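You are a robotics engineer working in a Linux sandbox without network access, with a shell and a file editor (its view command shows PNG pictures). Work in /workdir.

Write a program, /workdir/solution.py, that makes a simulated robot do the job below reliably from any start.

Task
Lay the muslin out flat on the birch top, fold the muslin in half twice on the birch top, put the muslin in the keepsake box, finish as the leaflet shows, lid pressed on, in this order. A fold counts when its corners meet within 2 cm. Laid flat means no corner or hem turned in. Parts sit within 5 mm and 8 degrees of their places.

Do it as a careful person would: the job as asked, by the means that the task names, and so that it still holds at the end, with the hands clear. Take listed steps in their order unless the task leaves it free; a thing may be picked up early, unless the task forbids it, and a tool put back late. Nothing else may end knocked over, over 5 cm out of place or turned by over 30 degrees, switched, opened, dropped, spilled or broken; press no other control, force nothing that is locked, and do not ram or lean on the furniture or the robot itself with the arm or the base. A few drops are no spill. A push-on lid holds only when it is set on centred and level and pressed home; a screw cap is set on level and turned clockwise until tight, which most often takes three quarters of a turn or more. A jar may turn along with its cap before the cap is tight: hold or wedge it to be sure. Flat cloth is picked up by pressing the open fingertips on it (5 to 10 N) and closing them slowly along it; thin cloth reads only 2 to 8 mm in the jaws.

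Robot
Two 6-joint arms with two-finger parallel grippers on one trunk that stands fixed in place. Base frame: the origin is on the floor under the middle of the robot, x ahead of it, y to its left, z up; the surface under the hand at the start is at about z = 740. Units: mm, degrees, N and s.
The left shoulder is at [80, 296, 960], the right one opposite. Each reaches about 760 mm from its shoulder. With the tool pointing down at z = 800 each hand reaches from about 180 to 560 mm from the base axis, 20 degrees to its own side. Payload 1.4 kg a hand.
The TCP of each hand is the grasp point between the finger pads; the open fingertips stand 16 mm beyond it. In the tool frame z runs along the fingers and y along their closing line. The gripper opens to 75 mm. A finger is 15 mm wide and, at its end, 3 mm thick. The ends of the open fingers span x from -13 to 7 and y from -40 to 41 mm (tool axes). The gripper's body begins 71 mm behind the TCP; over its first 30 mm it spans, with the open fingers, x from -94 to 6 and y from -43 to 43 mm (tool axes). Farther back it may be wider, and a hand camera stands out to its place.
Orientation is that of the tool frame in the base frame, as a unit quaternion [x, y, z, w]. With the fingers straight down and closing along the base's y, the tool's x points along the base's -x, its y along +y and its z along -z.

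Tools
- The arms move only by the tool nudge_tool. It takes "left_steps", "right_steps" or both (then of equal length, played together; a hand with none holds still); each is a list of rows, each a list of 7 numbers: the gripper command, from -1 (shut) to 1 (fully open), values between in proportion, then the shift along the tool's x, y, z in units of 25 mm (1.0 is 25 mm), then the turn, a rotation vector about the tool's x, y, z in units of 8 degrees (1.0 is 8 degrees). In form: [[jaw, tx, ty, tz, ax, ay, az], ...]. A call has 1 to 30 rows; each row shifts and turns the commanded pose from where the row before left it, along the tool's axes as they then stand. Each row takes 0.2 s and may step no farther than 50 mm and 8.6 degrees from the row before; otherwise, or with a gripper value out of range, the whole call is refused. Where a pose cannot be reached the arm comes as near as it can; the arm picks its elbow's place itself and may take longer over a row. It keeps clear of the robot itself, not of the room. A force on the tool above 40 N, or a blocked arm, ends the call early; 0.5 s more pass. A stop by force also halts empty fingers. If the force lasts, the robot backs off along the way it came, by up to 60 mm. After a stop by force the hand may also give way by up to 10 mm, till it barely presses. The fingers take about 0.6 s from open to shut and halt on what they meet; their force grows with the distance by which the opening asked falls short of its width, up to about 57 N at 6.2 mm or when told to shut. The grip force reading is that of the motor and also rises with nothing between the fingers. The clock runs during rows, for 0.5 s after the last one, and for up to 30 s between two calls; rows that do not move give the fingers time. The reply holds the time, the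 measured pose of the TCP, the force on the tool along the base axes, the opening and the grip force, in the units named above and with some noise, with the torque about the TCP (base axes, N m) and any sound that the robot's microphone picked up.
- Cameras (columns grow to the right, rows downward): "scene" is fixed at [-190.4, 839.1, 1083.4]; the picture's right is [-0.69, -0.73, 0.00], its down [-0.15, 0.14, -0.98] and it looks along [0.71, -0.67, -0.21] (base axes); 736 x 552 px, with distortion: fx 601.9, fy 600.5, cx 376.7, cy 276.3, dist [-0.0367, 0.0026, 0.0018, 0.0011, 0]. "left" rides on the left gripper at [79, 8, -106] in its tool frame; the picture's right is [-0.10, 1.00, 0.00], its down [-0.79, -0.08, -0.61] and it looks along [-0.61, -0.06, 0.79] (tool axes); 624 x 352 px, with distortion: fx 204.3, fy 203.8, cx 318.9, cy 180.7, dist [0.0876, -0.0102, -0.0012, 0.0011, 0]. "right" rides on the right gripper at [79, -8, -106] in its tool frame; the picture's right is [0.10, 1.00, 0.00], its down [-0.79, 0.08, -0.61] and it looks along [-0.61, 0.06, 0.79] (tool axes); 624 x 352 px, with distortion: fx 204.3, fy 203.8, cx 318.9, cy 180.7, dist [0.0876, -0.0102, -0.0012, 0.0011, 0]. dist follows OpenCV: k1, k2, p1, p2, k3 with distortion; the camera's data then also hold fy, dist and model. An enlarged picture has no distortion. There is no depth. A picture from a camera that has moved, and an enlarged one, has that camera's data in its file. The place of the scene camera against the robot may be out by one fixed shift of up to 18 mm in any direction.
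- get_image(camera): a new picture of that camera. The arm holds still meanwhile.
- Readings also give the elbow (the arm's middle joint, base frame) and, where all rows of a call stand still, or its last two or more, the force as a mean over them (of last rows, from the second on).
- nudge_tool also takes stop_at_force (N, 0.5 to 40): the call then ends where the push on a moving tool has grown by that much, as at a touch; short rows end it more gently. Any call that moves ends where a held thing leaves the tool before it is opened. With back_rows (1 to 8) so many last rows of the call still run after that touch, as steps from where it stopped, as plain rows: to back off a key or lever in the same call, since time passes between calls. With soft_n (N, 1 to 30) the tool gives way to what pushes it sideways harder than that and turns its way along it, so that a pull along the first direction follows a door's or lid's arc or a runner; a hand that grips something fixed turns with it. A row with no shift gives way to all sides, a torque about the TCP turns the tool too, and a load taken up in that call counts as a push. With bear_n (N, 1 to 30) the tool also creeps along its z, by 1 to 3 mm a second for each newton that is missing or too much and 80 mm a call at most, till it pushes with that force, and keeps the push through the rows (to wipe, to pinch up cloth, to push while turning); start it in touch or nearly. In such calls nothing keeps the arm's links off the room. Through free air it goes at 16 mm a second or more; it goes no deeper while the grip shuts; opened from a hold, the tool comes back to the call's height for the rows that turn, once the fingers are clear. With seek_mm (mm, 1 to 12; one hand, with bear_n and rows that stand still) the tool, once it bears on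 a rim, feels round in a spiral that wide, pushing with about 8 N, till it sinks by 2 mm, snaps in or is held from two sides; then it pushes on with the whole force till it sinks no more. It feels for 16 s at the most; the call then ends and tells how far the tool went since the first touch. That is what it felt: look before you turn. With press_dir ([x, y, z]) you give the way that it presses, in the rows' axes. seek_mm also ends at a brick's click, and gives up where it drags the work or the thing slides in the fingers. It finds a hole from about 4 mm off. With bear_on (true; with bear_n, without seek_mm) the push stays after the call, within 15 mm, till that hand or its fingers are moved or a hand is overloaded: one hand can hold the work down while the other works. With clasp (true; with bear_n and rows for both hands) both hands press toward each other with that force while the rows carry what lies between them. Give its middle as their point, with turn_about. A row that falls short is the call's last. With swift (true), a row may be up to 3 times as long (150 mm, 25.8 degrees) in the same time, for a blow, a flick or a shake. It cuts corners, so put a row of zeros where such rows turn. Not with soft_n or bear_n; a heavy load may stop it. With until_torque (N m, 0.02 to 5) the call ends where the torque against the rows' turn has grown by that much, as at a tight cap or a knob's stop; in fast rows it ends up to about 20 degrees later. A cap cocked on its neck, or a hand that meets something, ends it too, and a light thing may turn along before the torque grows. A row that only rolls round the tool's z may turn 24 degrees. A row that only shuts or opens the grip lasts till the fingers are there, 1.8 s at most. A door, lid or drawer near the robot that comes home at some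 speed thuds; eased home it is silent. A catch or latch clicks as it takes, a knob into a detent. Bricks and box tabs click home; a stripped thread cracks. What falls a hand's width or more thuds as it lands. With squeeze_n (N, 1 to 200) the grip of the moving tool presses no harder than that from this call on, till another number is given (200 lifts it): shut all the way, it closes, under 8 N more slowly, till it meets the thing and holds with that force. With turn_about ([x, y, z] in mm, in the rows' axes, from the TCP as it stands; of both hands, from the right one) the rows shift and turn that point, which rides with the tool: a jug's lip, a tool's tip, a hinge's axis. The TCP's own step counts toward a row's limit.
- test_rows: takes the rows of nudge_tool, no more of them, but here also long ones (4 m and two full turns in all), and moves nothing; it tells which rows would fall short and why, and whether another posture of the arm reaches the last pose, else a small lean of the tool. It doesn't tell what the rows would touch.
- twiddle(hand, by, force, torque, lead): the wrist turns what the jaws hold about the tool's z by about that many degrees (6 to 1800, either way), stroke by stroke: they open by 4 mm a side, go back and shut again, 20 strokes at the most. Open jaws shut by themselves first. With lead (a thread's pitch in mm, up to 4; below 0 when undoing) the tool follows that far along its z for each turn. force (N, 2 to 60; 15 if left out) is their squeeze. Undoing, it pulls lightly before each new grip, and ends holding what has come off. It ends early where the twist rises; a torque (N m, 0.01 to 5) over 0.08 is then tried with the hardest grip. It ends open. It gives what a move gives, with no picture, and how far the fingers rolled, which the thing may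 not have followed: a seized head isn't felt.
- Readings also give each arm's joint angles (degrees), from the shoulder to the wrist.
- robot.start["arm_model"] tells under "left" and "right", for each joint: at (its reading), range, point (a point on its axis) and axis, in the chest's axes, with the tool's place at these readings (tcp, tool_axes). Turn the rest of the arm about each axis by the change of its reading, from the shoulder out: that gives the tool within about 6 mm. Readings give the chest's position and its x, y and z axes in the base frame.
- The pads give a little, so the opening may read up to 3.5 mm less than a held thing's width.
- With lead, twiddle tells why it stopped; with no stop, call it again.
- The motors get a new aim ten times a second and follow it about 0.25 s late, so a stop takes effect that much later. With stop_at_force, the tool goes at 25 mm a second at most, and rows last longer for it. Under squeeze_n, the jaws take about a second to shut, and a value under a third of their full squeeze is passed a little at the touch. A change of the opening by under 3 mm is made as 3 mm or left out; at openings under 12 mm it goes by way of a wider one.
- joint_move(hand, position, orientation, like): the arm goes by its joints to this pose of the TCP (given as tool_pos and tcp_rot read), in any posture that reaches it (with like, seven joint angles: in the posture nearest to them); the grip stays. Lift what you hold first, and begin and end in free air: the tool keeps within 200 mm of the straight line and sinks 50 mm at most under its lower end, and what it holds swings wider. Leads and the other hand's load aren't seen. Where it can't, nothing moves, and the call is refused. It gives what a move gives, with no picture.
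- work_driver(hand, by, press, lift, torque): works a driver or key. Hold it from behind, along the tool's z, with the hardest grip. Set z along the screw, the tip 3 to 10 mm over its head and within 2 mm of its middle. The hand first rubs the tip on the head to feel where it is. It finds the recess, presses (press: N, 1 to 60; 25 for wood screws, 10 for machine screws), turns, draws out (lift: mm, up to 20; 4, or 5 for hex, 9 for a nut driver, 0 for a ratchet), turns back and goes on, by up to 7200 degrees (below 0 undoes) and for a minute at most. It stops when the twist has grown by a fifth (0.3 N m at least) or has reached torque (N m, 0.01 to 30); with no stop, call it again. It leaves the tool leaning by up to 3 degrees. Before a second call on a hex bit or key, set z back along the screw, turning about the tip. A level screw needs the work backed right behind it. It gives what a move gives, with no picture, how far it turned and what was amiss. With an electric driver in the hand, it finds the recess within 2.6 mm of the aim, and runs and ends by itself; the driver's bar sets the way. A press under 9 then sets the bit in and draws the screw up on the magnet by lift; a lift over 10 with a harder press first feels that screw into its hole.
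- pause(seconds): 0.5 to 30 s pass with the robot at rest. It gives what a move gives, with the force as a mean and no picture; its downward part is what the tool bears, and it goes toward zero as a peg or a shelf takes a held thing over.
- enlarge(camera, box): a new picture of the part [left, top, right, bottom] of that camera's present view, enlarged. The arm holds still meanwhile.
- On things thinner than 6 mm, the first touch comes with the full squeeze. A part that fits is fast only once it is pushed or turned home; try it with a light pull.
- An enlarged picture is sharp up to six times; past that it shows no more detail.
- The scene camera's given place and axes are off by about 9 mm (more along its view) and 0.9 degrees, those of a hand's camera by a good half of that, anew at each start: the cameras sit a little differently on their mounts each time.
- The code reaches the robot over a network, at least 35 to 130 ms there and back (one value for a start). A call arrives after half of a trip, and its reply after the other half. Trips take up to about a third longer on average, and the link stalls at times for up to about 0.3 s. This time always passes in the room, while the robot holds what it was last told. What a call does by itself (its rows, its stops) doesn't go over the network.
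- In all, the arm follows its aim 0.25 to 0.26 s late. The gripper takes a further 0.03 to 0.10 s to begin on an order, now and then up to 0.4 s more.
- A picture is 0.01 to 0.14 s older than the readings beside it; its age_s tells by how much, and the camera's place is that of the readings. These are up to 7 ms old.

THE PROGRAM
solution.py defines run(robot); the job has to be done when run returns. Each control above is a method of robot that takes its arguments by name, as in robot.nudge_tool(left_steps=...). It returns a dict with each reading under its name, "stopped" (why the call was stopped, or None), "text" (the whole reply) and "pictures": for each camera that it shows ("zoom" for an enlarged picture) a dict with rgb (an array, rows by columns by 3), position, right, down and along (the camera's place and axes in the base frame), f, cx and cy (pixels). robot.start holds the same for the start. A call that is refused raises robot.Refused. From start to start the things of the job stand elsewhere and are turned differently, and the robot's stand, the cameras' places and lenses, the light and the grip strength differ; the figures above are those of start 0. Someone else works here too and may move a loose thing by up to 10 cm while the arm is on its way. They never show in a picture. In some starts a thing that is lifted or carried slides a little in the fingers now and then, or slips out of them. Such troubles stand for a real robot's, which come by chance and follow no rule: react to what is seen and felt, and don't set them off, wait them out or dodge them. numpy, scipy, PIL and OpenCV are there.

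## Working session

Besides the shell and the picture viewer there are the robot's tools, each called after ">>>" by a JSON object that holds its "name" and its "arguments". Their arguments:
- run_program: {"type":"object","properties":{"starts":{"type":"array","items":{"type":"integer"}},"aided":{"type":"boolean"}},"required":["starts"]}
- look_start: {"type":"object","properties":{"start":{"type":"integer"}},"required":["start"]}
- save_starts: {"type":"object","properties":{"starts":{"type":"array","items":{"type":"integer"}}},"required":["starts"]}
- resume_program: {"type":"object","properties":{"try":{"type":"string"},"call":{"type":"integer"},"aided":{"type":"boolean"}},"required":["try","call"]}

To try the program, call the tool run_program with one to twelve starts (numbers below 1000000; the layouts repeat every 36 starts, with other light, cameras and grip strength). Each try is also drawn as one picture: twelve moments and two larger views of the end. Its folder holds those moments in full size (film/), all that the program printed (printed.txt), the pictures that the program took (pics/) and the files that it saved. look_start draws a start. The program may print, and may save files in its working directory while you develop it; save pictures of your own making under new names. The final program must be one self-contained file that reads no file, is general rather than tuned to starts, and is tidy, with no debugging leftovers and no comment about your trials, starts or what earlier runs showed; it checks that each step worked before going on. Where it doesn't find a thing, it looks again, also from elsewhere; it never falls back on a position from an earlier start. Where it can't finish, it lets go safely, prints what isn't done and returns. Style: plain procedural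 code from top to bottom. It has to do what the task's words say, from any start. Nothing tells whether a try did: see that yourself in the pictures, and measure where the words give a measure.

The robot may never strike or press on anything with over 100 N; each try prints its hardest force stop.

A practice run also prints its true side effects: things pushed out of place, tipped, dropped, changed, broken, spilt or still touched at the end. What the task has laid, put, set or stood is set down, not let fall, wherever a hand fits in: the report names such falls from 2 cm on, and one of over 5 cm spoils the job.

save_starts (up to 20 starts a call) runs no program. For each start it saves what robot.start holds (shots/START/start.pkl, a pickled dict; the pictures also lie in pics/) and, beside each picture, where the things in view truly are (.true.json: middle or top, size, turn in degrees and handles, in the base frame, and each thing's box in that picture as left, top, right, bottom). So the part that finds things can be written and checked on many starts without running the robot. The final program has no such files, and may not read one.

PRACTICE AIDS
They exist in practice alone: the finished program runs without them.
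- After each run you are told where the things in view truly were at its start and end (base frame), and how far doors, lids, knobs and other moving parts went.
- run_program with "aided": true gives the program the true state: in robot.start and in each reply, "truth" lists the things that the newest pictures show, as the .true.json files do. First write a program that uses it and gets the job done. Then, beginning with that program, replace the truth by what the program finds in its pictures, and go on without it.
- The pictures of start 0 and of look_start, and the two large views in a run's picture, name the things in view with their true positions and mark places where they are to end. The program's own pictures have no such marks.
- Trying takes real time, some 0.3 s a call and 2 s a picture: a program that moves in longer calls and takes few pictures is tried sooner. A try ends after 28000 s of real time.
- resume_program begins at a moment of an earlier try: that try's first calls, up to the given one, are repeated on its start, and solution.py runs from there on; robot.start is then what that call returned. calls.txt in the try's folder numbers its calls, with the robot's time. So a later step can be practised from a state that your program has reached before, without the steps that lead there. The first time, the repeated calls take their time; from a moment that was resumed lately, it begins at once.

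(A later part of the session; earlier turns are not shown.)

```bash
cd /workdir; cat src/p2_see.py
```

```text
# ---------------------------------------------------------------- pictures

BALANCE = {}                                        # colour gains that give the wood one hue in both cameras
MOUNT = {}                                          # each camera's given pose in its tool's axes


def balance_colours(hand, rgb):
    pixels = cv2.blur(rgb.astype(np.float32), (3, 3)).reshape(-1, 3) + 4
    red, blue = np.log(pixels[:, 0] / pixels[:, 1]), np.log(pixels[:, 2] / pixels[:, 1])
    warm = (pixels[:, 0] > 70) & (red > .1) & (blue < -.2)
    warm &= blue < np.median(blue[warm])
    gains = np.exp([.17 - np.median(red[warm]), 0, -.33 - np.median(blue[warm])])
    BALANCE[hand] = (gains / np.median(pixels[warm, 1])).astype(np.float32)


def as_view(hand, shot):
    position, rotation = reading(hand)
    axes = np.array([shot['right'], shot['down'], shot['along']]).T
    return {'hand': hand, 'rgb': shot['rgb'] * BALANCE[hand], 'joints': joints(hand, reading(hand)),
            'mount': (rotation.T @ (shot['position'] - position), rotation.T @ axes),
            'focal': np.array([shot['f'], shot.get('fy', shot['f'])]), 'centre': np.array([shot['cx'], shot['cy']]),
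            'dist': np.array(shot.get('dist', np.zeros(5)), float)}


def picture(hand):
    return as_view(hand, STATE['robot'].get_image(camera=hand)['pictures'][hand])


def camera(view, error=None, play_in_joints=0):
    error = ERROR[view['hand']] if error is None else error
    position, rotation = true_pose(view['hand'], view['joints'] + play_in_joints, error)
    return position + rotation @ (view['mount'][0] + error[6:9]), rotation @ view['mount'][1] @ turn(error[9:12])


def project(view, points, eye=None):
    """Where points show in the picture; far outside it for those that the lens does not take in."""
    position, rotation = eye or camera(view)
    local = (points - position) @ rotation
    u, v = np.moveaxis(local[..., :2] / np.maximum(local[..., 2:], 1e-3), -1, 0)
    k1, k2, p1, p2, k3 = view['dist']
    r = np.minimum(u * u + v * v, 6)
    gain = 1 + r * (k1 + r * (k2 + r * k3))
    bent = [u * gain + 2 * p1 * u * v + p2 * (r + 2 * u * u), v * gain + p1 * (r + 2 * v * v) + 2 * p2 * u * v]
    return np.stack(bent, -1) * view['focal'] + view['centre']


def sample(image, pixels, outside=0.):
    return map_coordinates(image, [pixels[..., 1], pixels[..., 0]], order=1, cval=outside, output=float)


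def colour(view, name):
    """A map of the picture that is positive where it shows that colour."""
    if name not in view:
        r, g, b = np.moveaxis(cv2.GaussianBlur(view['rgb'], (0, 0), .7) + .03, -1, 0)
        red, blue = np.log(r / g), np.log(b / g)
        view[name] = {
            'dark': lambda: .36 - np.maximum(np.maximum(r, g), b),
            'blue': lambda: np.minimum(blue - red - .12, blue + .02),
            'green': lambda: np.minimum(-red - .04, .04 - blue),
            'red': lambda: red - blue / 2 - .62,
            'pink': lambda: np.minimum(red - .28, blue + .08),
            'wood': lambda: np.minimum(np.minimum(red - .03, .4 - red), -blue - .14),
            'white': lambda: .16 - np.hypot(red - .01, blue + .05),
            'grey': lambda: .2 - np.hypot(red + .05, blue - .02),
        }[name]()
        if name != 'dark':
            view[name] = np.minimum(view[name], .1 - colour(view, 'dark'))
    return view[name]


def ground(middle, size, z, step):
    """A level grid of points about middle; its rows go along x and its columns along y."""
    spans = [middle[i] + np.arange(-size[i] / 2, size[i] / 2 + step / 2, step) for i in range(2)]
    xs, ys = np.meshgrid(*spans, indexing='ij')
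    return np.dstack([xs, ys, np.full_like(xs, z)])


# ---------------------------------------------------------------- fitting shapes to outlines

def cuboid(size, spacing=6.):
    """Points on a cuboid's edges, each with the edge's direction and the normals of its two faces."""
    low, high = np.array([[-size[0] / 2, -size[1] / 2, 0], [size[0] / 2, size[1] / 2, size[2]]])
    axes, edges = np.eye(3), []
    for along, a, b in ((0, 1, 2), (1, 0, 2), (2, 0, 1)):
        for sign_a, sign_b in ((-1, -1), (-1, 1), (1, -1), (1, 1)):
            corner = np.where(axes[a] * sign_a + axes[b] * sign_b > 0, high, low)
            for run in np.arange(spacing / 2, size[along] - 1, spacing):
                edges.append([corner + axes[along] * run, axes[along], axes[a] * sign_a, axes[b] * sign_b])
    return np.array(edges)


def top_edges(edges):
    """Those edges of an upright shape that run round its top, made to count from every side."""
    top = edges[edges[:, 3, 2] + edges[:, 2, 2] > .5]
    return np.stack([top[:, 0], top[:, 1], 0 * top[:, 1] + Z, (top[:, 2] + top[:, 3] - Z) / 10 - Z], 1)


SIZE = {'box': (208, 208, 70), 'lid': (216, 216, 20), 'tray': (56, 199, 20), 'tin': (41, 41, 25), 'brick': (45, 25, 24)}
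SYMMETRY = {'box': 90, 'lid': 90, 'tray': 180, 'tin': 15, 'brick': 180}
COLOUR = {'box': 'blue', 'lid': 'blue', 'tray': 'white', 'tin': 'grey', 'brick': 'red'}
EDGES = {'box': cuboid(SIZE['box']), 'lid': cuboid(SIZE['lid']), 'brick': cuboid((44, 24, 23.5), 2.),
         'tray': top_edges(cuboid(SIZE['tray'], 3.)),
         'tin': top_edges(np.array([[20.1 * heading(a) + 25 * Z, heading(a + 90), heading(a), Z] for a in range(0, 360, 6)]))}
CONTRASTS = {                                       # other colours, and a mix of channels that falls toward them
    'blue': [(('wood', 'white'), (-1, 0, 1))],
    'white': [(('wood', 'white'), (0, 0, 1)), (('blue', 'green'), (1, 0, 0))],
    'grey': [(('wood',), (-1, 0, 1)), (('white', 'blue', 'green'), (1, 0, 0))],
    'red': [(('wood', 'white', 'blue', 'green'), (1, -1, 0))]}


def outline(view, edges, pose, eye):
    """Those edge points that bound the shape in this view: the points, their pixels and outward normals."""
    points = placed(edges[:, 0], pose)
    along, face_a, face_b = (edges[:, i] @ pose[1].T for i in (1, 2, 3))
    pixels = project(view, points, eye)
    keep = np.sum((eye[0] - points) * face_a, 1) * np.sum((eye[0] - points) * face_b, 1) < 0
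    keep &= np.all((pixels > 4) & (pixels < np.array(view['rgb'].shape[1::-1]) - 5), 1)
    points, pixels = points[keep], pixels[keep]
    normals = (project(view, points + along[keep], eye) - pixels)[:, ::-1] * [1, -1]
    outward = project(view, points + (face_a + face_b)[keep], eye) - pixels
    normals *= (np.sign(np.sum(normals * outward, 1)) / np.linalg.norm(normals, axis=1))[:, None]
    return edges[keep, 0], pixels, normals


def borders(view, expected, inner, outer, weights, reach):
    """Moves each outline point along its normal to where the inner colour meets an outer one."""
    points, pixels, normals = expected
    offsets = np.arange(-reach - 2.5, reach + 2.6, .5)
    line = pixels[:, None] + offsets[:, None] * normals[:, None]
    level = sample(view['rgb'] @ np.float32(weights), line)
    fall = level[:, 3:-7] - level[:, 7:-3]
    beyond = np.max([sample(colour(view, name), line) for name in outer], 0)
    valid = (sample(colour(view, inner), line)[:, :-10] > 0) & (beyond[:, 10:] > 0) & (fall > .05)
    offsets, rows = offsets[5:-5], np.arange(len(points))[:, None]
    best = np.argmax(fall * valid * (1 - .4 * abs(offsets) / reach), 1)[:, None]
    near = np.clip(best + np.arange(-2, 3), 0, len(offsets) - 1)
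    share = np.maximum(fall[rows, near] - fall[rows, best] / 2, 1e-9)
    found = pixels + normals * (np.sum(offsets[near] * share, 1) / share.sum(1))[:, None]
    keep = valid[rows, best].ravel()
    return points[keep], found[keep], normals[keep]


def seen_borders(view, name, pose, eye, reach):
    sunk = name == 'brick' and over('box', pose[0]) and 25 < pose[0][2] - TABLE < 50
    expected = outline(view, EDGES[name][EDGES[name][:, 0, 2] >= 18 * sunk], pose, eye)
    found = [borders(view, expected, COLOUR[name], *contrast, reach) for contrast in CONTRASTS[COLOUR[name]]]
    return [np.concatenate(part) for part in zip(*found)]


def gaps(view, seen, pose, eye):
    points, pixels, normals = seen
    return np.sum((project(view, placed(points, pose), eye) - pixels) * normals, 1)


def improve(misfit, x, scale):
    """One least-squares step. misfit gives gaps, of which the wide ones count less, and doubts in units of one."""
    gap, doubt = misfit(x)
    errors = np.r_[gap, doubt]
    slopes = np.array([np.concatenate(misfit(x + nudge)) - errors for nudge in np.eye(len(x)) * 1e-3]) / 1e-3
    weights = np.r_[.3 / (scale ** 2 + gap ** 2), np.ones(len(doubt))]
    return x - np.linalg.solve((slopes * weights) @ slopes.T, slopes @ (weights * errors))


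def nudged(pose, change):
    return pose[0] + change[:3], turn(change[3:6]) @ pose[1]


# ---------------------------------------------------------------- calibration

CALIBRATION_POSES = {                               # x, y, z, yaw, pitch, roll
    'left': [(290, 340, 990, -60, 30, 0), (290, 200, 1020, -80, -10, 20), (310, 280, 890, -80, 0, 30),
             (310, 120, 890, -60, 10, 30), (290, -30, 960, 20, -15, -10), (300, 70, 890, 40, -10, -30),
             (310, 340, 920, 70, -20, -30)],
    'right': [(290, -170, 890, -60, -20, 20), (300, 10, 890, -30, 0, -10), (320, 0, 950, 0, 10, 0),
              (380, -10, 960, 30, 10, 10), (300, -90, 900, 70, 30, -20), (260, -270, 970, 80, 20, 0),
              (290, -300, 900, 30, 20, 20)]}
BACKLASH = [.2, .08, .08, .15, .15, .15]
FINGER_ENDS = np.array([[5.3, -39.8, FINGERTIP], [5.3, 39.8, FINGERTIP]])


def square_matches(view, grid, step):
    """For each yaw and place on the grid, how well a blue square of the lid's size fits the view there."""
    pixels = project(view, grid)
    evidence = np.float32(sample(colour(view, 'blue'), pixels) > 0) - (sample(colour(view, 'wood'), pixels) > 0)
    local = ground((0, 0), (360, 360), 0, step)
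    matches = []
    for yaw in range(0, 90, 5):
        size = np.max(abs(local @ turn(yaw * Z)), -1)
        pattern = np.float32(size < 108) - 1.5 * np.float32((size > 112) & (size < 135))
        matches.append(cv2.filter2D(evidence, -1, pattern / np.sum(size < 108), borderType=cv2.BORDER_CONSTANT))
    return np.array(matches)


def rough_squares(views):
    """Rough poses of the two blue squares on the table: the box, which stands to the left, and the lid."""
    grid = ground((380, 0), (560, 1160), TABLE + 40, 8.)
    matches = np.array([square_matches(view, grid, 8.) for view in views])
    total, poses = np.maximum(matches.max(1), 0).sum(0), []
    for _ in range(2):
        middle = grid.reshape(-1, 3)[total.argmax()]
        yaw = 5. * np.maximum(matches[:, :, distance(grid, middle) < 50].max(2), 0).sum(0).argmax()
        poses.append((at_height(middle, TABLE), turn(wrap(yaw, 90) * Z)))
        total[distance(grid, middle) < 210] = 0
    return sorted(poses, key=lambda pose: -pose[0][1])


def finger_ends(views):
    """The pixels of the open fingers' ends, which stand still while the background changes."""
    zoom = 4
    level = np.percentile([view['rgb'][..., 0] for view in views], 70, axis=0).astype(np.float32)
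    level = cv2.resize(level, None, fx=zoom, fy=zoom, interpolation=cv2.INTER_CUBIC)
    ends = []
    for guess in project(views[0], FINGER_ENDS, views[0]['mount']):
        left, top = ((guess - 30) * zoom).astype(int)
        window = level[top:top + 60 * zoom, left:left + 60 * zoom]
        dark = np.uint8(window < (np.percentile(window, 3) + np.percentile(window, 65)) / 2)
        _, labels, stats, _ = cv2.connectedComponentsWithStats(dark)
        rows, columns = np.nonzero(labels == 1 + stats[1:, 4].argmax())
        ends.append([columns[rows <= rows.min() + zoom].mean() + left, rows.min() + top])
    return (np.array(ends) + .5) / zoom - .5


def fit_arms(views):
    """Finds both arms' errors, and the poses of box and lid, that explain all views. Gives the worst view's gap."""
    rough = rough_squares(views)
    own = {hand: [view for view in views if view['hand'] == hand] for hand in HANDS}
    ends = {hand: finger_ends(own[hand]) for hand in HANDS}
    arm = [.7, .7, 1, 2.5, 2.5, 2.5, 6, 6, 6, .4, .4, .4, 15, 6, 4]
    spread = np.r_[arm, arm, [50, 50, .7, .01, .01, 15], [50, 50, 6, 2, 2, 15], BACKLASH * len(views)]
    x = np.zeros(len(spread))

    def unpack(x):
        errors = {'left': x[:15], 'right': x[15:30]}
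        eyes = [camera(view, errors[view['hand']], play) for view, play in zip(views, x[42:].reshape(-1, 6))]
        return errors, [nudged(rough[0], x[30:36]), nudged(rough[1], x[36:42])], eyes

    def arm_doubts(hand, error):
        """The fingers' ends show where they are, and the readings are right within millimetres at rest."""
        view, q = own[hand][0], joints(hand, rest_pose(hand))
        eye = view['mount'][0] + error[6:9], view['mount'][1] @ turn(error[9:12])
        return np.r_[(project(view, FINGER_ENDS, eye) - ends[hand]).ravel() / .6,
                     (true_pose(hand, q, error)[0] - tool_pose(hand, q)[0]) / 4]

    def view_gaps(x):
        _, poses, eyes = unpack(x)
        return [np.concatenate([gaps(view, part, pose, eye) for part, pose in zip(both, poses)])
                for view, both, eye in zip(views, seen, eyes)]

    def misfit(x):
        return np.concatenate(view_gaps(x)), np.r_[x / spread, arm_doubts('left', x[:15]), arm_doubts('right', x[15:30])]

    for reach in (40, 30, 22, 15, 9, 5, 3, 3):
        _, poses, eyes = unpack(x)
        seen = [[seen_borders(view, name, pose, eye, reach) for name, pose in zip(('box', 'lid'), poses)]
                for view, eye in zip(views, eyes)]
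        x = improve(misfit, x, reach / 5)
    errors, (THINGS['box'], THINGS['lid']), _ = unpack(x)
    ERROR.update(errors)
    return max(np.median(abs(gap)) if len(gap) > 15 else np.inf for gap in view_gaps(x))


def calibrate():
    for _ in range(3):
        views = []
        for hand in HANDS:
            ERROR[hand] = np.zeros(15)
            park(hand, jaw=75)
        for hand in HANDS:
            for pose in CALIBRATION_POSES[hand]:
                move(hand, (np.array(pose[:3], float), downward(*pose[3:])), rest=2)
                views.append(picture(hand))
            park(hand)
        if fit_arms(views) < .5:
            return
    raise RuntimeError('the box and its lid were not found')


def begin(robot):
    STATE.update(robot=robot, reply=robot.start)
    for hand in HANDS:
        AIM[hand], JAW[hand] = reading(hand), 75.
        balance_colours(hand, robot.start['pictures'][hand]['rgb'])
        MOUNT[hand] = as_view(hand, robot.start['pictures'][hand])['mount']
```

```bash
cd /workdir; sed -n 1,290p src/p3_cloth.py
```

```text
# ---------------------------------------------------------------- room for the hands

MUSLIN = 271.
HAND_BODY = np.array([[-44, 0, z] + 50 * heading(a) for a in range(0, 360, 30) for z in (-71, -120, -166)]
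                     + [[x, y, z] for x in (55, 100) for y in (-28, 28) for z in (-95, -125)])
FINGER_PROFILE = [(6, -70), (6, 16), (-5, 16), (-39, -24), (-55, -35), (-94, -46)]
FINGER = np.vstack([np.linspace([a[0], 0, a[1]], [b[0], 0, b[1]], 9) for a, b in zip(FINGER_PROFILE, FINGER_PROFILE[1:])])
BLOCKS = [('box', (101 * x, 101 * y, 35), (4 + 100 * abs(y), 4 + 100 * abs(x), 35)) for x, y in ((1, 0), (-1, 0), (0, 1), (0, -1))]
BLOCKS += [(name, (0, 0, SIZE[name][2] / 2), np.divide(SIZE[name], 2)) for name in ('lid', 'tray', 'tin', 'brick')]


def clear(pose, width=56, margin=10, taken=None):
    """Whether a hand in that pose stays off the wall, the leaflets and all things but the one to be taken."""
    points = placed(np.vstack([HAND_BODY, FINGER + (width / 2 + 2) * Y, FINGER - (width / 2 + 2) * Y]), pose)
    ahead, left, up = (points - STATE['home'][0]).T
    if np.any((left < margin - 812 + 34 * (up > 170)) | (ahead > 265 + up / 2) & (abs(left + 220) > 195)):
        return False
    return not any(np.all(abs((points - THINGS[name][0]) @ THINGS[name][1] - middle) < np.add(half, margin), 1).any()
                   for name, middle, half in BLOCKS if name != taken and name in THINGS)


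def apart(poses):
    left, right = (placed(np.vstack([HAND_BODY, [[0, -30, FINGERTIP], [0, 30, FINGERTIP]]]), poses[hand]) for hand in HANDS)
    return np.linalg.norm(left[:, None] - right, axis=-1).min() > 45


def lane(forward=0., left=0., z=TABLE):
    """A point of the free lane between box and lid, measured from the middle of its near end."""
    return at_height(STATE['lane'] + [forward, left, 0], z)


# ---------------------------------------------------------------- seeing the muslin

def muslin_outline(views, middle):
    """Points 2 mm apart round the part of the table that some view shows green and none shows bare."""
    grid = ground(middle, (640, 840), TABLE + 2, 1.5)
    pixels = [project(view, grid) for view in views]
    green, wood = (np.any([sample(colour(view, name), at) > 0 for view, at in zip(views, pixels)], 0)
                   for name in ('green', 'wood'))
    mask = cv2.morphologyEx(np.uint8(green & ~wood), cv2.MORPH_OPEN, np.ones((3, 3), np.uint8))
    contours = cv2.findContours(mask, cv2.RETR_EXTERNAL, cv2.CHAIN_APPROX_NONE)[0]
    if not contours or max(map(cv2.contourArea, contours)) < 1500:
        return None
    cells = max(contours, key=cv2.contourArea)[:, 0]
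    points = grid[cells[:, 1], cells[:, 0], :2]
    points = (points + np.roll(points, 1, 0) + np.roll(points, -1, 0)) / 3
    run = np.r_[0, np.cumsum(distance(points[1:], points[:-1]))]
    along = np.arange(0, run[-1], 2)
    return np.stack([np.interp(along, run, points[:, 0]), np.interp(along, run, points[:, 1]), 0 * along + TABLE], 1)


def see_muslin():
    for height, aside in ((1020, 150), (1100, 260)):
        move_both({hand: leaning(hand, lane(120, aside * SIDE[hand], height), downward(-80 * SIDE[hand], 12))
                   for hand in HANDS}, jaw=75, rest=2)
        views = [picture(hand) for hand in HANDS]
        edge = muslin_outline(views, lane(120))
        if edge is not None:
            grid = ground(lane(300), (200, 500), TABLE + 5, 5.)
            pink = np.any([sample(colour(view, 'pink'), project(view, grid)) > 0 for view in views], 0)
            STATE['shirt'] = grid[cv2.erode(np.uint8(pink), np.ones((2, 2), np.uint8)) > 0]
            return views, edge
    raise RuntimeError('the muslin is not to be seen')


def spread(edge):
    """The share of the muslin's area that its outline covers."""
    return cv2.contourArea(np.float32(edge[:, :2])) / MUSLIN ** 2


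def filled(edge, grid):
    """Which points of the grid lie within the outline."""
    cells = (edge - grid[0, 0])[:, 1::-1] / (grid[1, 0, 0] - grid[0, 0, 0])
    return cv2.fillPoly(np.zeros(grid.shape[:2], np.uint8), [np.int32(cells + .5)], 1)


def tips(views, edge):
    """The outline's tips: place, way inward, and doubt that it is a free corner, which is sharp and unshaded."""
    def angles(steps):
        a, b = ((np.roll(edge, s, 0) - edge)[:, :2] @ [1, 1j] for s in (steps, -steps))
        return np.degrees(np.angle(a / b)) % 360, np.angle(a / abs(a) + b / abs(b), deg=True)

    (wide, inward), (fine, _) = angles(15), angles(5)
    if np.mean(wide) > 180:
        wide, fine = 360 - wide, 360 - fine
    sharpest = np.min([np.roll(wide + fine, s) for s in range(-12, 13)], 0)
    grid = ground(edge.mean(0), (460, 460), TABLE + 2, 2.)
    inside = grid[cv2.erode(filled(edge, grid), np.ones((5, 5), np.uint8)) > 0]
    levels = [sample(view['rgb'][..., 1], project(view, inside)) for view in views]
    light = np.min([level / (np.percentile(level, 70) + .01) for level in levels], 0)
    found = []
    for i in np.nonzero((wide + fine == sharpest) & (wide < 140))[0]:
        shade = 1 - np.percentile(np.r_[light[distance(inside, edge[i]) < 40], 1], 5)
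        doubt = max(wide[i] - 95, 0) / 20 + max(fine[i] - 120, 0) / 30 + 3 * np.clip(shade - .1, 0, .5)
        found.append((edge[i], heading(inward[i]), doubt))
    return found


def rectangle(edge, about=0.):
    """The pose, with a yaw near that given, and the length and width of the rectangle that encloses the outline."""
    middle, size, yaw = cv2.minAreaRect(np.float32(edge[:, :2]))
    size = np.array(size if abs(wrap(yaw - about, 180)) < 45 else size[::-1])
    return (at_height(middle, TABLE), turn((about + wrap(yaw - about, 90)) * Z)), size


def corners(edge, about=0., part=.9):
    """Where the outline's sides, taken along that part of their length, would meet: place, way inward, and shortfall."""
    pose, size = rectangle(edge, about)
    local, found = ((edge - pose[0]) @ pose[1])[:, :2], {}
    for end in (-1, 1):
        for hand in HANDS:
            depth, sides = .5 - local * [end, SIDE[hand]] / size, []
            for across, along in (depth.T, depth.T[::-1]):
                line = cv2.fitLine(np.float32(local[(across < .25) & (along > .1) & (along < part)]), cv2.DIST_L1, 0, .01, .01).ravel()
                sides.append(np.cross([*line[2:], 1], [*(line[2:] + line[:2]), 1]))
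            meeting = np.cross(*sides)
            point, inward = placed([*meeting[:2] / meeting[2], 0], pose), -unit(pose[1] @ [end, SIDE[hand], 0])
            found[end, hand] = point, inward, np.min((edge - point) @ inward)
    return found


def is_square(edge):
    size = rectangle(edge)[1]
    return spread(edge) > .85 and size.min() > MUSLIN - 20 and size.max() < MUSLIN + 25


def stands_up(view, spot):
    """Whether a corner at that spot stands up, which puts its inner face in shade."""
    grid = ground(spot, (90, 90), TABLE + 2, 1.)
    pixels = project(view, grid)
    green = cv2.erode(np.uint8(sample(colour(view, 'green'), pixels) > 0), np.ones((5, 5), np.uint8)) > 0
    level, near = sample(view['rgb'][..., 1], pixels), green & (distance(grid, spot) < 30)
    return near.sum() > 100 and np.percentile(level[near], 3) < .78 * np.median(level[green])


def hem_curls(views, edge):
    """Whether the near hem stands up, which throws a dark band along it."""
    left, right = (corners(edge)[-1, hand][0] for hand in HANDS)
    grid = np.linspace(left, right, 30)[2:-2, None] + np.outer(range(2, 40, 2), unit(np.cross(left - right, Z))) + 2 * Z
    levels = np.array([sample(view['rgb'][..., 1], project(view, grid)) for view in views])
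    return np.median(np.min(levels[..., :-5].min(-1) / (levels[..., -5:].mean(-1) + .01), 0)) < .77


def lies_flat(views, edge, leeway):
    """Whether the outline is the full square, with four sharp corners and no hem standing up."""
    gaps = [gap - limit for part, limit in ((.9, 13), (.35, 8.5)) for _, _, gap in corners(edge, 0, part).values()]
    return max(gaps) < 2.5 * leeway and spread(edge) > .97 - .015 * leeway and not hem_curls(views, edge)


# ---------------------------------------------------------------- handling the muslin

LAY = [(70, 296), (45, 294), (22, 290), (8, 284), (0, 278), (0, 274), (0, 272), (0, 272), (0, 272), (25, 265),
       (50, 258), (78, 249), (106, 236), (135, 217), (163, 192), (191, 162), (219, 131), (247, 99), (275, 68)]
LEAN = 30.
SCOOPS = (1.4, .2, 2.6, -.8)                        # by how many degrees the outer finger is dipped for a pinch at a hem
MISSES = {hand: [0, 1.5, 2.2, 2.7] for hand in HANDS}
LOOKS = 60
UNCURL = [(3, 20, 15), (15, 42, 35), (32, 60, 58), (50, 75, 75), (32, 58, 60), (16, 38, 45), (2, 18, 40)]
FIRST_FOLD = [(0, 151), (12, 143), (30, 137), (50, 131), (70, 124), (90, 115), (110, 103),
              (130, 88), (150, 69), (170, 47), (186, 27)]


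def pinch_pose(hand, spot, yaw, pitch, roll=0):
    rotation = downward(yaw, pitch, roll)
    pose = spot - rotation @ [np.clip(pitch, -5, 5), 0, FINGERTIP], rotation
    fits = reachable(hand, pose, 5) and reachable(hand, (pose[0] + 25 * Z, rotation), 2) and clear(pose)
    off_shirt = all(np.all(distance(STATE['shirt'], spot + run * rotation[:, 1]) > 22) for run in (-20, 0, 20))
    return pose if fits and off_shirt else None


def scoop(hand):
    """The dip that has served this hand best."""
    return SCOOPS[np.argmin(MISSES[hand])]


def corner_pinch(hand, tip, yaw, pitch, depth):
    """The pose in which one finger lands inside that tip and the other, a little lower, beyond its edge."""
    point, inward = tip[:2]
    side = np.sign(heading(yaw + 90) @ inward)
    return pinch_pose(hand, point + 20 * inward + (depth - 14) * side * heading(yaw + 90), yaw, pitch, scoop(hand) * side)


def facing_poses(pose_for, axis=90.):
    """Of the poses that pose_for(hand, yaw, pitch) offers, those in which the hands best face each other."""
    options = {}
    for hand in HANDS:
        tries = [(2 * splay ** 2 + pitch ** 2, pose_for(hand, axis - 90 - 88 * SIDE[hand] + splay, pitch))
                 for splay in (-45, -30, -15, 0, 15, 30, 45) for pitch in range(8, 45, 6)]
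        options[hand] = [option for option in tries if option[1]]
    pairs = [(a + b, {'left': left, 'right': right}) for a, left in options['left'] for b, right in options['right']]
    return next((poses for _, poses in sorted(pairs, key=lambda pair: pair[0]) if apart(poses)), None)


def pair_poses(ends, depth):
    return facing_poses(lambda hand, yaw, pitch: corner_pinch(hand, ends[hand], yaw, pitch, depth),
                        bearing(ends['left'][0] - ends['right'][0]))


def single_pose(hand, spot, inward, dip=0):
    """The most upright pose with the fingers' ends at that spot, closing about along inward, with the outer one dipped."""
    tries = [(splay, pitch, flip) for splay in (0, -15, 15, -30, 30) for pitch in range(-16, 41, 8) for flip in (-90, 90)]
    for splay, pitch, flip in sorted(tries, key=lambda option: 9 * option[0] ** 2 + option[1] ** 2):
        yaw = bearing(inward) + flip + splay
        pose = abs(wrap(yaw - azimuth(hand, spot))) < 100 and pinch_pose(hand, spot, yaw, pitch, -dip * flip / 90)
        if pose:
            return pose
    return None


def holding(hand):
    return JAW[hand] == 0 and opening(hand) > .5


def lift(hands, height, **options):
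    return move_both({hand: raised(hand, aimed(hand), height) for hand in hands}, **options)


def press_down(poses):
    """Lowers the hands onto the table at these poses, and keeps them true to them until they press on it."""
    heights = []
    while len(heights) < 4 or len(heights) < 11 and np.any(np.subtract(heights[-4], heights[-1]) > 2):
        aims = {}
        for hand, pose in poses.items():
            position, rotation = corrected(hand, pose)
            aims[hand] = at_height(position, max(aimed(hand)[0][2] - 9, where(hand)[0][2] - 16)), rotation
        move_both(aims, step=6)
        heights.append([where(hand)[0][2] for hand in poses])


def close_on_cloth(hands, top_only):
    """Shuts the fingers in their smallest steps, which gathers all layers, or in one, which gathers the top one."""
    steps = [0] if top_only else [*np.linspace(38, 12, 9)[1:], 0]
    JAW.update(dict.fromkeys(hands, 0.))
    send({hand: [[step / 37.5 - 1, 0, 0, 0, 0, 0, 0] for step in steps] for hand in hands})


def pinch(poses, top_only=False, weight=0):
    """Presses the open fingertips on the cloth and closes them along it. True if every hand holds some.

    With a weight, the outcome counts for or against the dip that each hand has used.
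    """
    near = {hand: (position + 14 * Z, rotation) for hand, (position, rotation) in poses.items()}
    move_both({hand: raised(hand, pose, 100) for hand, pose in poses.items()}, jaw=38)
    if move_both(near, step=25):
        home_in(near, 2, 2)
        aims = {hand: aimed(hand) for hand in poses}
        press_down(poses)
        close_on_cloth(poses, top_only)
        move_both(aims, step=12); say('   held', [opening(hand) for hand in poses], [scoop(hand) for hand in poses])
        for hand in poses:
            used = np.argmin(MISSES[hand])
            MISSES[hand][used] = max(MISSES[hand][used] + weight * (-.4 if holding(hand) else 1), 0)
    if all(map(holding, poses)):
        return True
    grip(poses, 45)
    lift(poses, 110, step=30)
    return False


def let_go(hands, away):
    """Opens the fingers a little and draws them off the cloth that way and up."""
    grip(hands, 30)
    paths = {}
    for hand in hands:
        position, rotation = aimed(hand)
        paths[hand] = [leaning(hand, position + run * away + rise * Z, rotation)
                       for run, rise in ((8, 6), (16, 14), (22, 26), (25, 45), (25, 75), (25, 110))]
    play(paths)


def abreast(middle, half, lean=0., axis=90.):
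    """Poses of the hands facing each other across middle, with the fingers leant forward as far as they can be."""
    poses, least = {}, int(np.clip((120 - half) * .55, 8, 42))
    for hand in HANDS:
        point, yaw = middle + SIDE[hand] * half * heading(axis), axis - 90 - 85 * SIDE[hand]
        tries = ((point, turn(-angle * heading(axis)) @ downward(yaw, pitch)) for angle in np.linspace(lean, 0, 12)
                 for pitch in range(least, least + (23 if point[2] < 800 and not lean else 1), 2))
        poses[hand] = (next((pose for pose in tries if reachable(hand, pose, 5)), None)
                       or leaning(hand, point, downward(yaw, least)))
    return poses


def glide(poses, **options):
    return play({hand: [pair[hand] for pair in poses] for hand in HANDS}, **options)


def span():
    return distance(where('left')[0], where('right')[0])
```

```bash
cd /workdir; sed -n 290,540p src/p3_cloth.py; cat src/p6_job.py
```

```text
    return distance(where('left')[0], where('right')[0])


def hang(tension):
    """Lifts the muslin and draws the hands apart until it is taut between them. Gives half of their distance."""
    lift(HANDS, 45)
    first = {hand: aimed(hand) for hand in HANDS}
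    start, axis = (first['left'][0] + first['right'][0]) / 2, bearing(first['left'][0] - first['right'][0])
    half, end, poses = min(span() / 2, 120), lane(215, 0, TABLE + 292), []
    last = abreast(end, half)
    for part in np.linspace(0, 1, 11)[1:]:
        middle = at_height(start + part * (end - start), start[2] + part ** .6 * (end[2] - start[2]))
        poses.append({hand: leaning(hand, middle + SIDE[hand] * half * heading(axis + part * (90 - axis)),
                                    between(first[hand], last[hand], part)[1]) for hand in HANDS})
    glide(poses, rest=1)
    lag = min(2 * half - span(), 0)
    while half < 136 and 2 * half - span() < tension + lag and all(map(holding, HANDS)):
        half += 5
        move_both(abreast(end, half))
    return span() / 2


def lay(half):
    """Lets the hanging muslin down while the hands draw it toward the robot, so that its lower hem trails."""
    glide([abreast(lane(335 - run, 0, TABLE + z), half, LEAN * np.clip((run - 100) / 120, 0, 1)) for run, z in LAY])
    poses = abreast(lane(39, 0, TABLE + 44), half - 4, LEAN)
    move_both(poses, step=15)
    home_in(poses, 4, 1)
    let_go(HANDS, -X)


def corner_pairs(views, edge):
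    """Pairs of tips, each with the doubt that they are neighbouring corners, and the way from the muslin to them."""
    found = tips(views, edge)
    for left, right in ((a, b) for a in found for b in found if a[0][1] > b[0][1] and 70 < distance(a[0], b[0]) < 300):
        normal = np.cross(unit(left[0] - right[0]), Z)
        across = (edge - left[0]) @ normal
        doubt = left[2] + right[2] + min(across.max(), -across.min()) / 30 + min(abs(distance(left[0], right[0]) - 262) / 35, 2.5)
        yield doubt, {'left': left, 'right': right}, bearing(-np.sign(across.mean()) * normal)


def drop_in_lane(hand):
    """Carries what one hand holds of the muslin over the lane and lets it down there."""
    rotation = downward(-40 * SIDE[hand])
    lift([hand], 150)
    move(hand, *(leaning(hand, lane(x, y * SIDE[hand], z), rotation)
                 for x, y, z in ((200, 0, 1080), (220, -30, 1020), (160, 20, 900), (60, 70, 790))), step=30)
    let_go([hand], 0 * X)


def nearer_hand(point):
    """The hand on that point's side of the lane; the other one is moved out of its way."""
    hand = HANDS[int(point[1] < lane()[1])]
    park(HANDS[hand == 'left'])
    return hand


def fetch_muslin(views, edge, dice, depth):
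    """Takes the muslin by one tip and brings it into the lane."""
    for point, inward, _ in sorted(tips(views, edge), key=lambda tip: tip[2] + distance(tip[0], lane(130)) / 100 + dice()):
        hand = nearer_hand(point)
        pose = single_pose(hand, point + (8 + depth) * inward, inward, scoop(hand))
        if pose:
            return pinch({hand: pose}, True) and drop_in_lane(hand)
    raise RuntimeError('the muslin lies out of reach')


def shake_out(edge, poses, top_only=False):
    """Hangs the muslin between the hands and lays it down again. True if both hands kept their hold."""
    if not pinch(poses, top_only, spread(edge) > .45):
        return False
    half = hang(8 if is_square(edge) else 12)
    held = [hand for hand in HANDS if holding(hand)]
    if len(held) == 2:
        lay(half)
    elif held:
        park(HANDS[held[0] == 'left'], jaw=75)
        drop_in_lane(held[0])
    return len(held) == 2


def leant_out(hand, ends, rotation, inward, lean):
    """The pose with the fingers' ends there, leant against inward by that angle or as far as the arm allows."""
    tries = (turn(angle * np.cross(inward, Z)) @ rotation for angle in np.linspace(lean, 0, 20))
    poses = [(ends - axes @ [0, 0, FINGERTIP], axes) for axes in tries]
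    return next((pose for pose in poses if reachable(hand, pose, 4) and clear(pose, 0)), None) or leaning(hand, *poses[-1])


def uncurl(hand, end, point, inward, gap):
    """Takes a near (-1) or far (1) corner by its faces, if it stands up or lies on top, and bends it back until it is flat."""
    tries = (pinch_pose(hand, point + 1.15 * gap * inward, bearing(inward) + 90 * SIDE[hand], pitch, -5 * SIDE[hand])
             for pitch in (-6, 2, 10, 18, 26, 34))
    pose = next(filter(None, tries), None)
    if not pose:
        return
    near = pose[0] + 16 * Z, pose[1]
    if move(hand, raised(hand, pose, 70), near, jaw=min(56 + gap, 75), step=30):
        home_in({hand: near}, 2, 2)
        press_down({hand: pose})
        shift(hand, 13 * Z, step=9); closeup(hand, 45)
        grip([hand], 0); closeup(hand, 45); note_uncurl(hand, point, inward)
    if holding(hand):
        start = at_height(placed(FINGERTIP * Z, where(hand)), TABLE)
        poses = [leant_out(hand, start + (1.5 + end / 2) * run * inward + z * Z, pose[1], inward, lean) for run, z, lean in UNCURL]
        move(hand, *poses[:4], step=18, rest=2); closeup(hand, 90)
        move(hand, *poses[4:], step=18)
        home_in({hand: poses[-1]}, 3, 1)
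        let_go([hand], -inward * (end < 0))
    else:
        lift([hand], 90, jaw=45)


def drag_muslin(way, width=66):
    """Presses both fingers on the muslin and slides all its layers along a way of spots, each with its turn."""
    options = [(yaw, pitch) for yaw in range(-120, 91, 5) for pitch in (8, -6, -20, 20)]
    for yaw, pitch in sorted(options, key=lambda option: abs(option[0] + way[-1][1] / 2 + 65) + 2 * abs(option[1] - 8)):
        poses = [pinch_pose('left', spot, yaw + angle, pitch) for spot, angle in way]
        if all(poses) and all(reachable('left', between(a, b, part)) for a, b in zip(poses, poses[1:]) for part in (.25, .5, .75)):
            break
    else:
        return False
    path = poses[:1]
    for pose in poses[1:]:
        path += route('left', path[-1], pose, 18)
    near = path[0][0] + 14 * Z, path[0][1]
    move('left', raised('left', near, 66), near, jaw=width)
    home_in({'left': near}, 2)
    press_down({'left': path[0]})
    log = []; force = []
    for pose in path + path[-1:] * 3:
        position, rotation = corrected('left', pose, 1)
        log.append(round(np.degrees(np.arcsin(where('left')[1][2, 1])), 1))
        press = np.clip((distance(position, shoulder('left')) / 66) ** 2, 8, 24)    # the arm is stiffer close in
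        move('left', (at_height(position, where('left')[0][2] - press), rotation), step=3.5); force.append((round(press), round(STATE['reply']['left_wrist_force'][2])))
        if pose is path[-1] and distance(where('left')[0], pose[0]) < 3:
            break
    say('   dragged', yaw, pitch, round(way[-1][1]), where('left')[0] - path[-1][0], turn_vector(where('left')[1] @ path[-1][1].T), 'slopes', np.array(log), 'F', force[::2])
    lift(['left'], 80, step=20)
    return True


def twist_muslin(edge, angle):
    """Turns the muslin on the table, and draws it into the lane."""
    park('right')
    return drag_muslin([(rectangle(edge)[0][0], 0), (lane(150, 25), angle)])


def in_lane(edge):
    middle, rotation = rectangle(edge)[0]
    return np.all(abs(middle - lane(160)) < [45, 35, 1]) and abs(bearing(rotation[:, 0])) < 16


def open_further(views, edge, stuck, first, dice):
    """Shakes the muslin out by its likeliest pair of corners. The longer it has been stuck, the more else is tried."""
    depth, near_cost = 6 + 20 * (stuck % 4 == 2 and spread(edge) < .5), 1.5 if first or stuck else 2.5
    options = sorted(corner_pairs(views, edge), key=lambda pair: pair[0] + abs(wrap(pair[2], 180)) / 90
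                     + near_cost * (abs(pair[2]) > 125) + dice() * min(stuck / 2, 3))
    for doubt, ends, side in options if stuck < 7 else []:
        poses = abs(wrap(side, 180)) < 85 and pair_poses(ends, depth)
        if poses:
            return shake_out(edge, poses, stuck % 2 == 1)
        if stuck and doubt < 3 and spread(edge) > .5 and 45 < abs(side) < 125 and twist_muslin(edge, -np.clip(side, -80, 80)):
            return False
    return fetch_muslin(views, edge, dice, depth)


def far_hem(edge):
    """The ends of the far hem as tips, drawn in along it where a corner is turned."""
    ends = {}
    for hand in HANDS:
        point, inward, gap = corners(edge)[1, hand]
        along = turn(45 * SIDE[hand] * Z) @ inward
        nearest = np.argmin(distance(edge, point + (14 + 1.4 * np.clip(gap - 6, 0, 20)) * along))
        ends[hand] = edge[nearest] - 14 * along, inward
    return ends


def uncurl_corners(views, edge):
    """Bends back the corners that are curled up. True if there were any."""
    curled = [(hand, end, point, inward, gap) for (end, hand), (point, inward, gap) in corners(edge).items()
              if (gap > 6 if end < 0 else gap > 8 and stands_up(views[hand == 'left'], point + gap * inward))]
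    for corner in curled:
        uncurl(*corner)
    return bool(curled)


def flatten(stuck=0):
    """Works on the muslin until it lies flat in the lane, and gives its outline then."""
    dice, best, uncurled = np.random.default_rng(stuck).random, 0, False
    for attempt in range(LOOKS):
        views, edge = see_muslin()
        gained = spread(edge) > best + .04 or stuck == 7
        stuck, best = (stuck * (attempt == 0), spread(edge)) if gained else (stuck + 1, best - .03)
        poses = None
        if is_square(edge):
            if not uncurled and uncurl_corners(views, edge):
                uncurled = True
                continue
            if in_lane(edge) and lies_flat(views, edge, np.clip(attempt / 12 - .7, 0, 1)):
                return edge
            poses, stuck, best = pair_poses(far_hem(edge), 8), 0, 0
        if shake_out(edge, poses) if poses else open_further(views, edge, stuck, attempt < 2, dice):
            uncurled = False
    raise RuntimeError('the muslin does not lie flat')


def middle_line(edge):
    """The middles of the muslin's left and right hem."""
    found = corners(edge)
    return {hand: (found[-1, hand][0] + found[1, hand][0]) / 2 for hand in HANDS}


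def pinch_middle(edge):
    """Takes the muslin at both ends of its middle line. Gives those ends, or None.

    Where a hand has missed, the finger that has dragged the hem along is raised for the next try.
    """
    spots, dips = middle_line(edge), dict.fromkeys(HANDS, 0.)
    for _ in range(4):
        across = unit(spots['left'] - spots['right'])
        poses = facing_poses(lambda hand, yaw, pitch: pinch_pose(hand, spots[hand] - 14 * SIDE[hand] * across, yaw, pitch,
                                                                 -SIDE[hand] * dips[hand]), bearing(across))
        if poses and pinch(poses):
            return spots
        edge = see_muslin()[1]
        if not poses or not is_square(edge):
            break
        before, spots = spots, middle_line(edge)
        dips = {hand: dips[hand] + np.clip((spots[hand] - before[hand])[0] / 8, -1.2, 1.2) for hand in HANDS}; say('   dips', dips)
    return None


def fold_once(edge):
    """Lifts the muslin by its middle line, so that it hangs double, and lays it down. True if the hands kept hold."""
    spots = pinch_middle(edge)
    if not spots:
        return False
    half, middle, axis = span() / 2 + 3, (spots['left'] + spots['right']) / 2, bearing(spots['left'] - spots['right'])
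    move_both(abreast(middle + 60 * Z, half, 0, axis), step=25)
    glide([abreast(middle + part * (lane(230) - middle) + z * Z, half, part * LEAN, 90 + (1 - part) * (axis - 90))
           for part, z in ((0, 100), (.1, 135), (.4, 160), (.7, 165), (1, 165))], rest=2); muslin('fold hangs')
    glide([abreast(lane(230 - run, 0, TABLE + z), half, LEAN) for run, z in FIRST_FOLD])
    held = all(map(holding, HANDS))
    let_go(HANDS, -X)
    return held


# ---------------------------------------------------------------- the job

def slide_box(spot):
    """Draws the box along the table to that spot by its right wall."""
    for attempt in range(4):
        if not locate('left', 'box'):
            break
        position, rotation = THINGS['box'] = THINGS['box'][0], seat('lid')[1]
        if distance(position, spot) < 12 and abs(bearing(rotation[:, 0])) < 4:
            park('left')
            return
        far = distance(shoulder('left'), spot) > 450
        grasp = pitched('left', placed([-10, -102, 52], THINGS['box']), bearing(rotation[:, 0]), 12 * far)
        move('left', raised('left', grasp, 100), raised('left', grasp, 40), jaw=30)
        if lower('left', grasp) < 8:
            grip(['left'], 0)
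            note_grasp('left', THINGS['box'])
            goal = hand_for((spot, np.eye(3)))
            move('left', corrected('left', goal, 1), step=15)
            home_in({'left': goal}, 3, 2)
            THINGS['box'] = upright((at_height(in_hand('left')[0], TABLE), in_hand('left')[1]))
            grip(['left'], 30)
        lift(['left'], 60)
    raise RuntimeError('the box could not be moved')


def clear_lane():
    """Moves the lid to the right and the box to the left, which leaves room for the muslin between them."""
    home = STATE['home'][0]
    STATE['middle'] = np.array([max(home[0] - 25, 320), max(home[1] - 315, -20), TABLE])
    for name in ('tray', 'tin', 'brick'):
        if not locate('right', name):
            raise RuntimeError(f'the {name} was not found')
    x = max(home[0] - 65, 265)
    y = max([home[1] - 560] + [THINGS[name][0][1] + 148 for name in ('tin', 'brick') if THINGS[name][0][0] < x + 146])
    bring('lid', np.array([x, y, TABLE + 5]))
    tray_end = placed([[x, y, 0] for x in (-28, 28) for y in (-100, 100)], THINGS['tray'])[:, 1].max()
    STATE['lane'] = np.array([max(home[0] - 105, 255), max(home[1] - 225, tray_end + 170), TABLE])
    slide_box(home + [160, 245, 0])


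def stowed():
    """Whether the muslin is seen to lie within the box."""
    views = [look('left', placed([-20, 0, 10], THINGS['box']), yaw, 190) for yaw in (-25, 15)]
    edge = muslin_outline(views, THINGS['box'][0])
    return edge is not None and np.all(over('box', edge, 8))


def retrieve_muslin():
    """Takes the muslin by its top layer, wherever it lies on the left side, and lets it down in the lane."""
    for attempt in range(4):
        views = [look('left', spot, yaw, 190) for spot in (brink(80, -110), THINGS['box'][0]) for yaw in (-40, 25)]
        edge = muslin_outline(views, brink(80, -110))
        if edge is None or edge[:, 1].max() < lane(0, 260)[1]:
            return
        for point, inward, _ in sorted(tips(views, edge), key=lambda tip: tip[0][1] - tip[0][0]):
            pose = single_pose('left', point + (30 + 10 * attempt) * inward, inward)
            if pose:
                if pinch({'left': pose}, True):
                    drop_in_lane('left')
                break


def pack_muslin():
    """Lays the muslin flat, folds it twice and puts it in the box. A step that spoils it sends it back to the start."""
    for attempt in range(6):
        if not fold_once(flatten(min(attempt, 1))):
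            continue
        edge = see_muslin()[1]
        if not folded(edge, 1, 0, 14):
            continue
        park('right')
        views, edge, yaw = fold_again(edge)
        if folded(edge, 2, yaw) and creases(views, edge) < 550 + 200 * attempt and stow_muslin(edge, yaw) and stowed():
            return
        retrieve_muslin()
    raise RuntimeError('the muslin could not be folded and put in the box')


def withdraw():
    """Sets down whatever a hand holds, and takes both hands clear."""
    for hand in HANDS:
        if JAW[hand] == 0 and opening(hand) > 8:
            lower(hand, (at_height(where(hand)[0], TABLE + FINGERTIP), where(hand)[1]))
        grip([hand], 75)
        lift([hand], 100)
        park(hand)


def run(robot):
    to_do = ['muslin', 'tray', 'tin', 'brick', 'lid']
    begin(robot)
    try:
        calibrate()
        STATE['home'] = THINGS['box']
        clear_lane()
        find_brink()
        pack_muslin()
        to_do.remove('muslin')
        slide_box(STATE['home'][0])
        while to_do:
            put_in_place(to_do[0])
            to_do.pop(0)
        print('Done: the muslin is folded, the box is packed and its lid is pressed on.')
    except (RuntimeError, robot.Refused) as trouble:
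        print(f'Stopped, because {trouble}. Not in place: {", ".join(to_do) or "the box"}.')
        withdraw()
```

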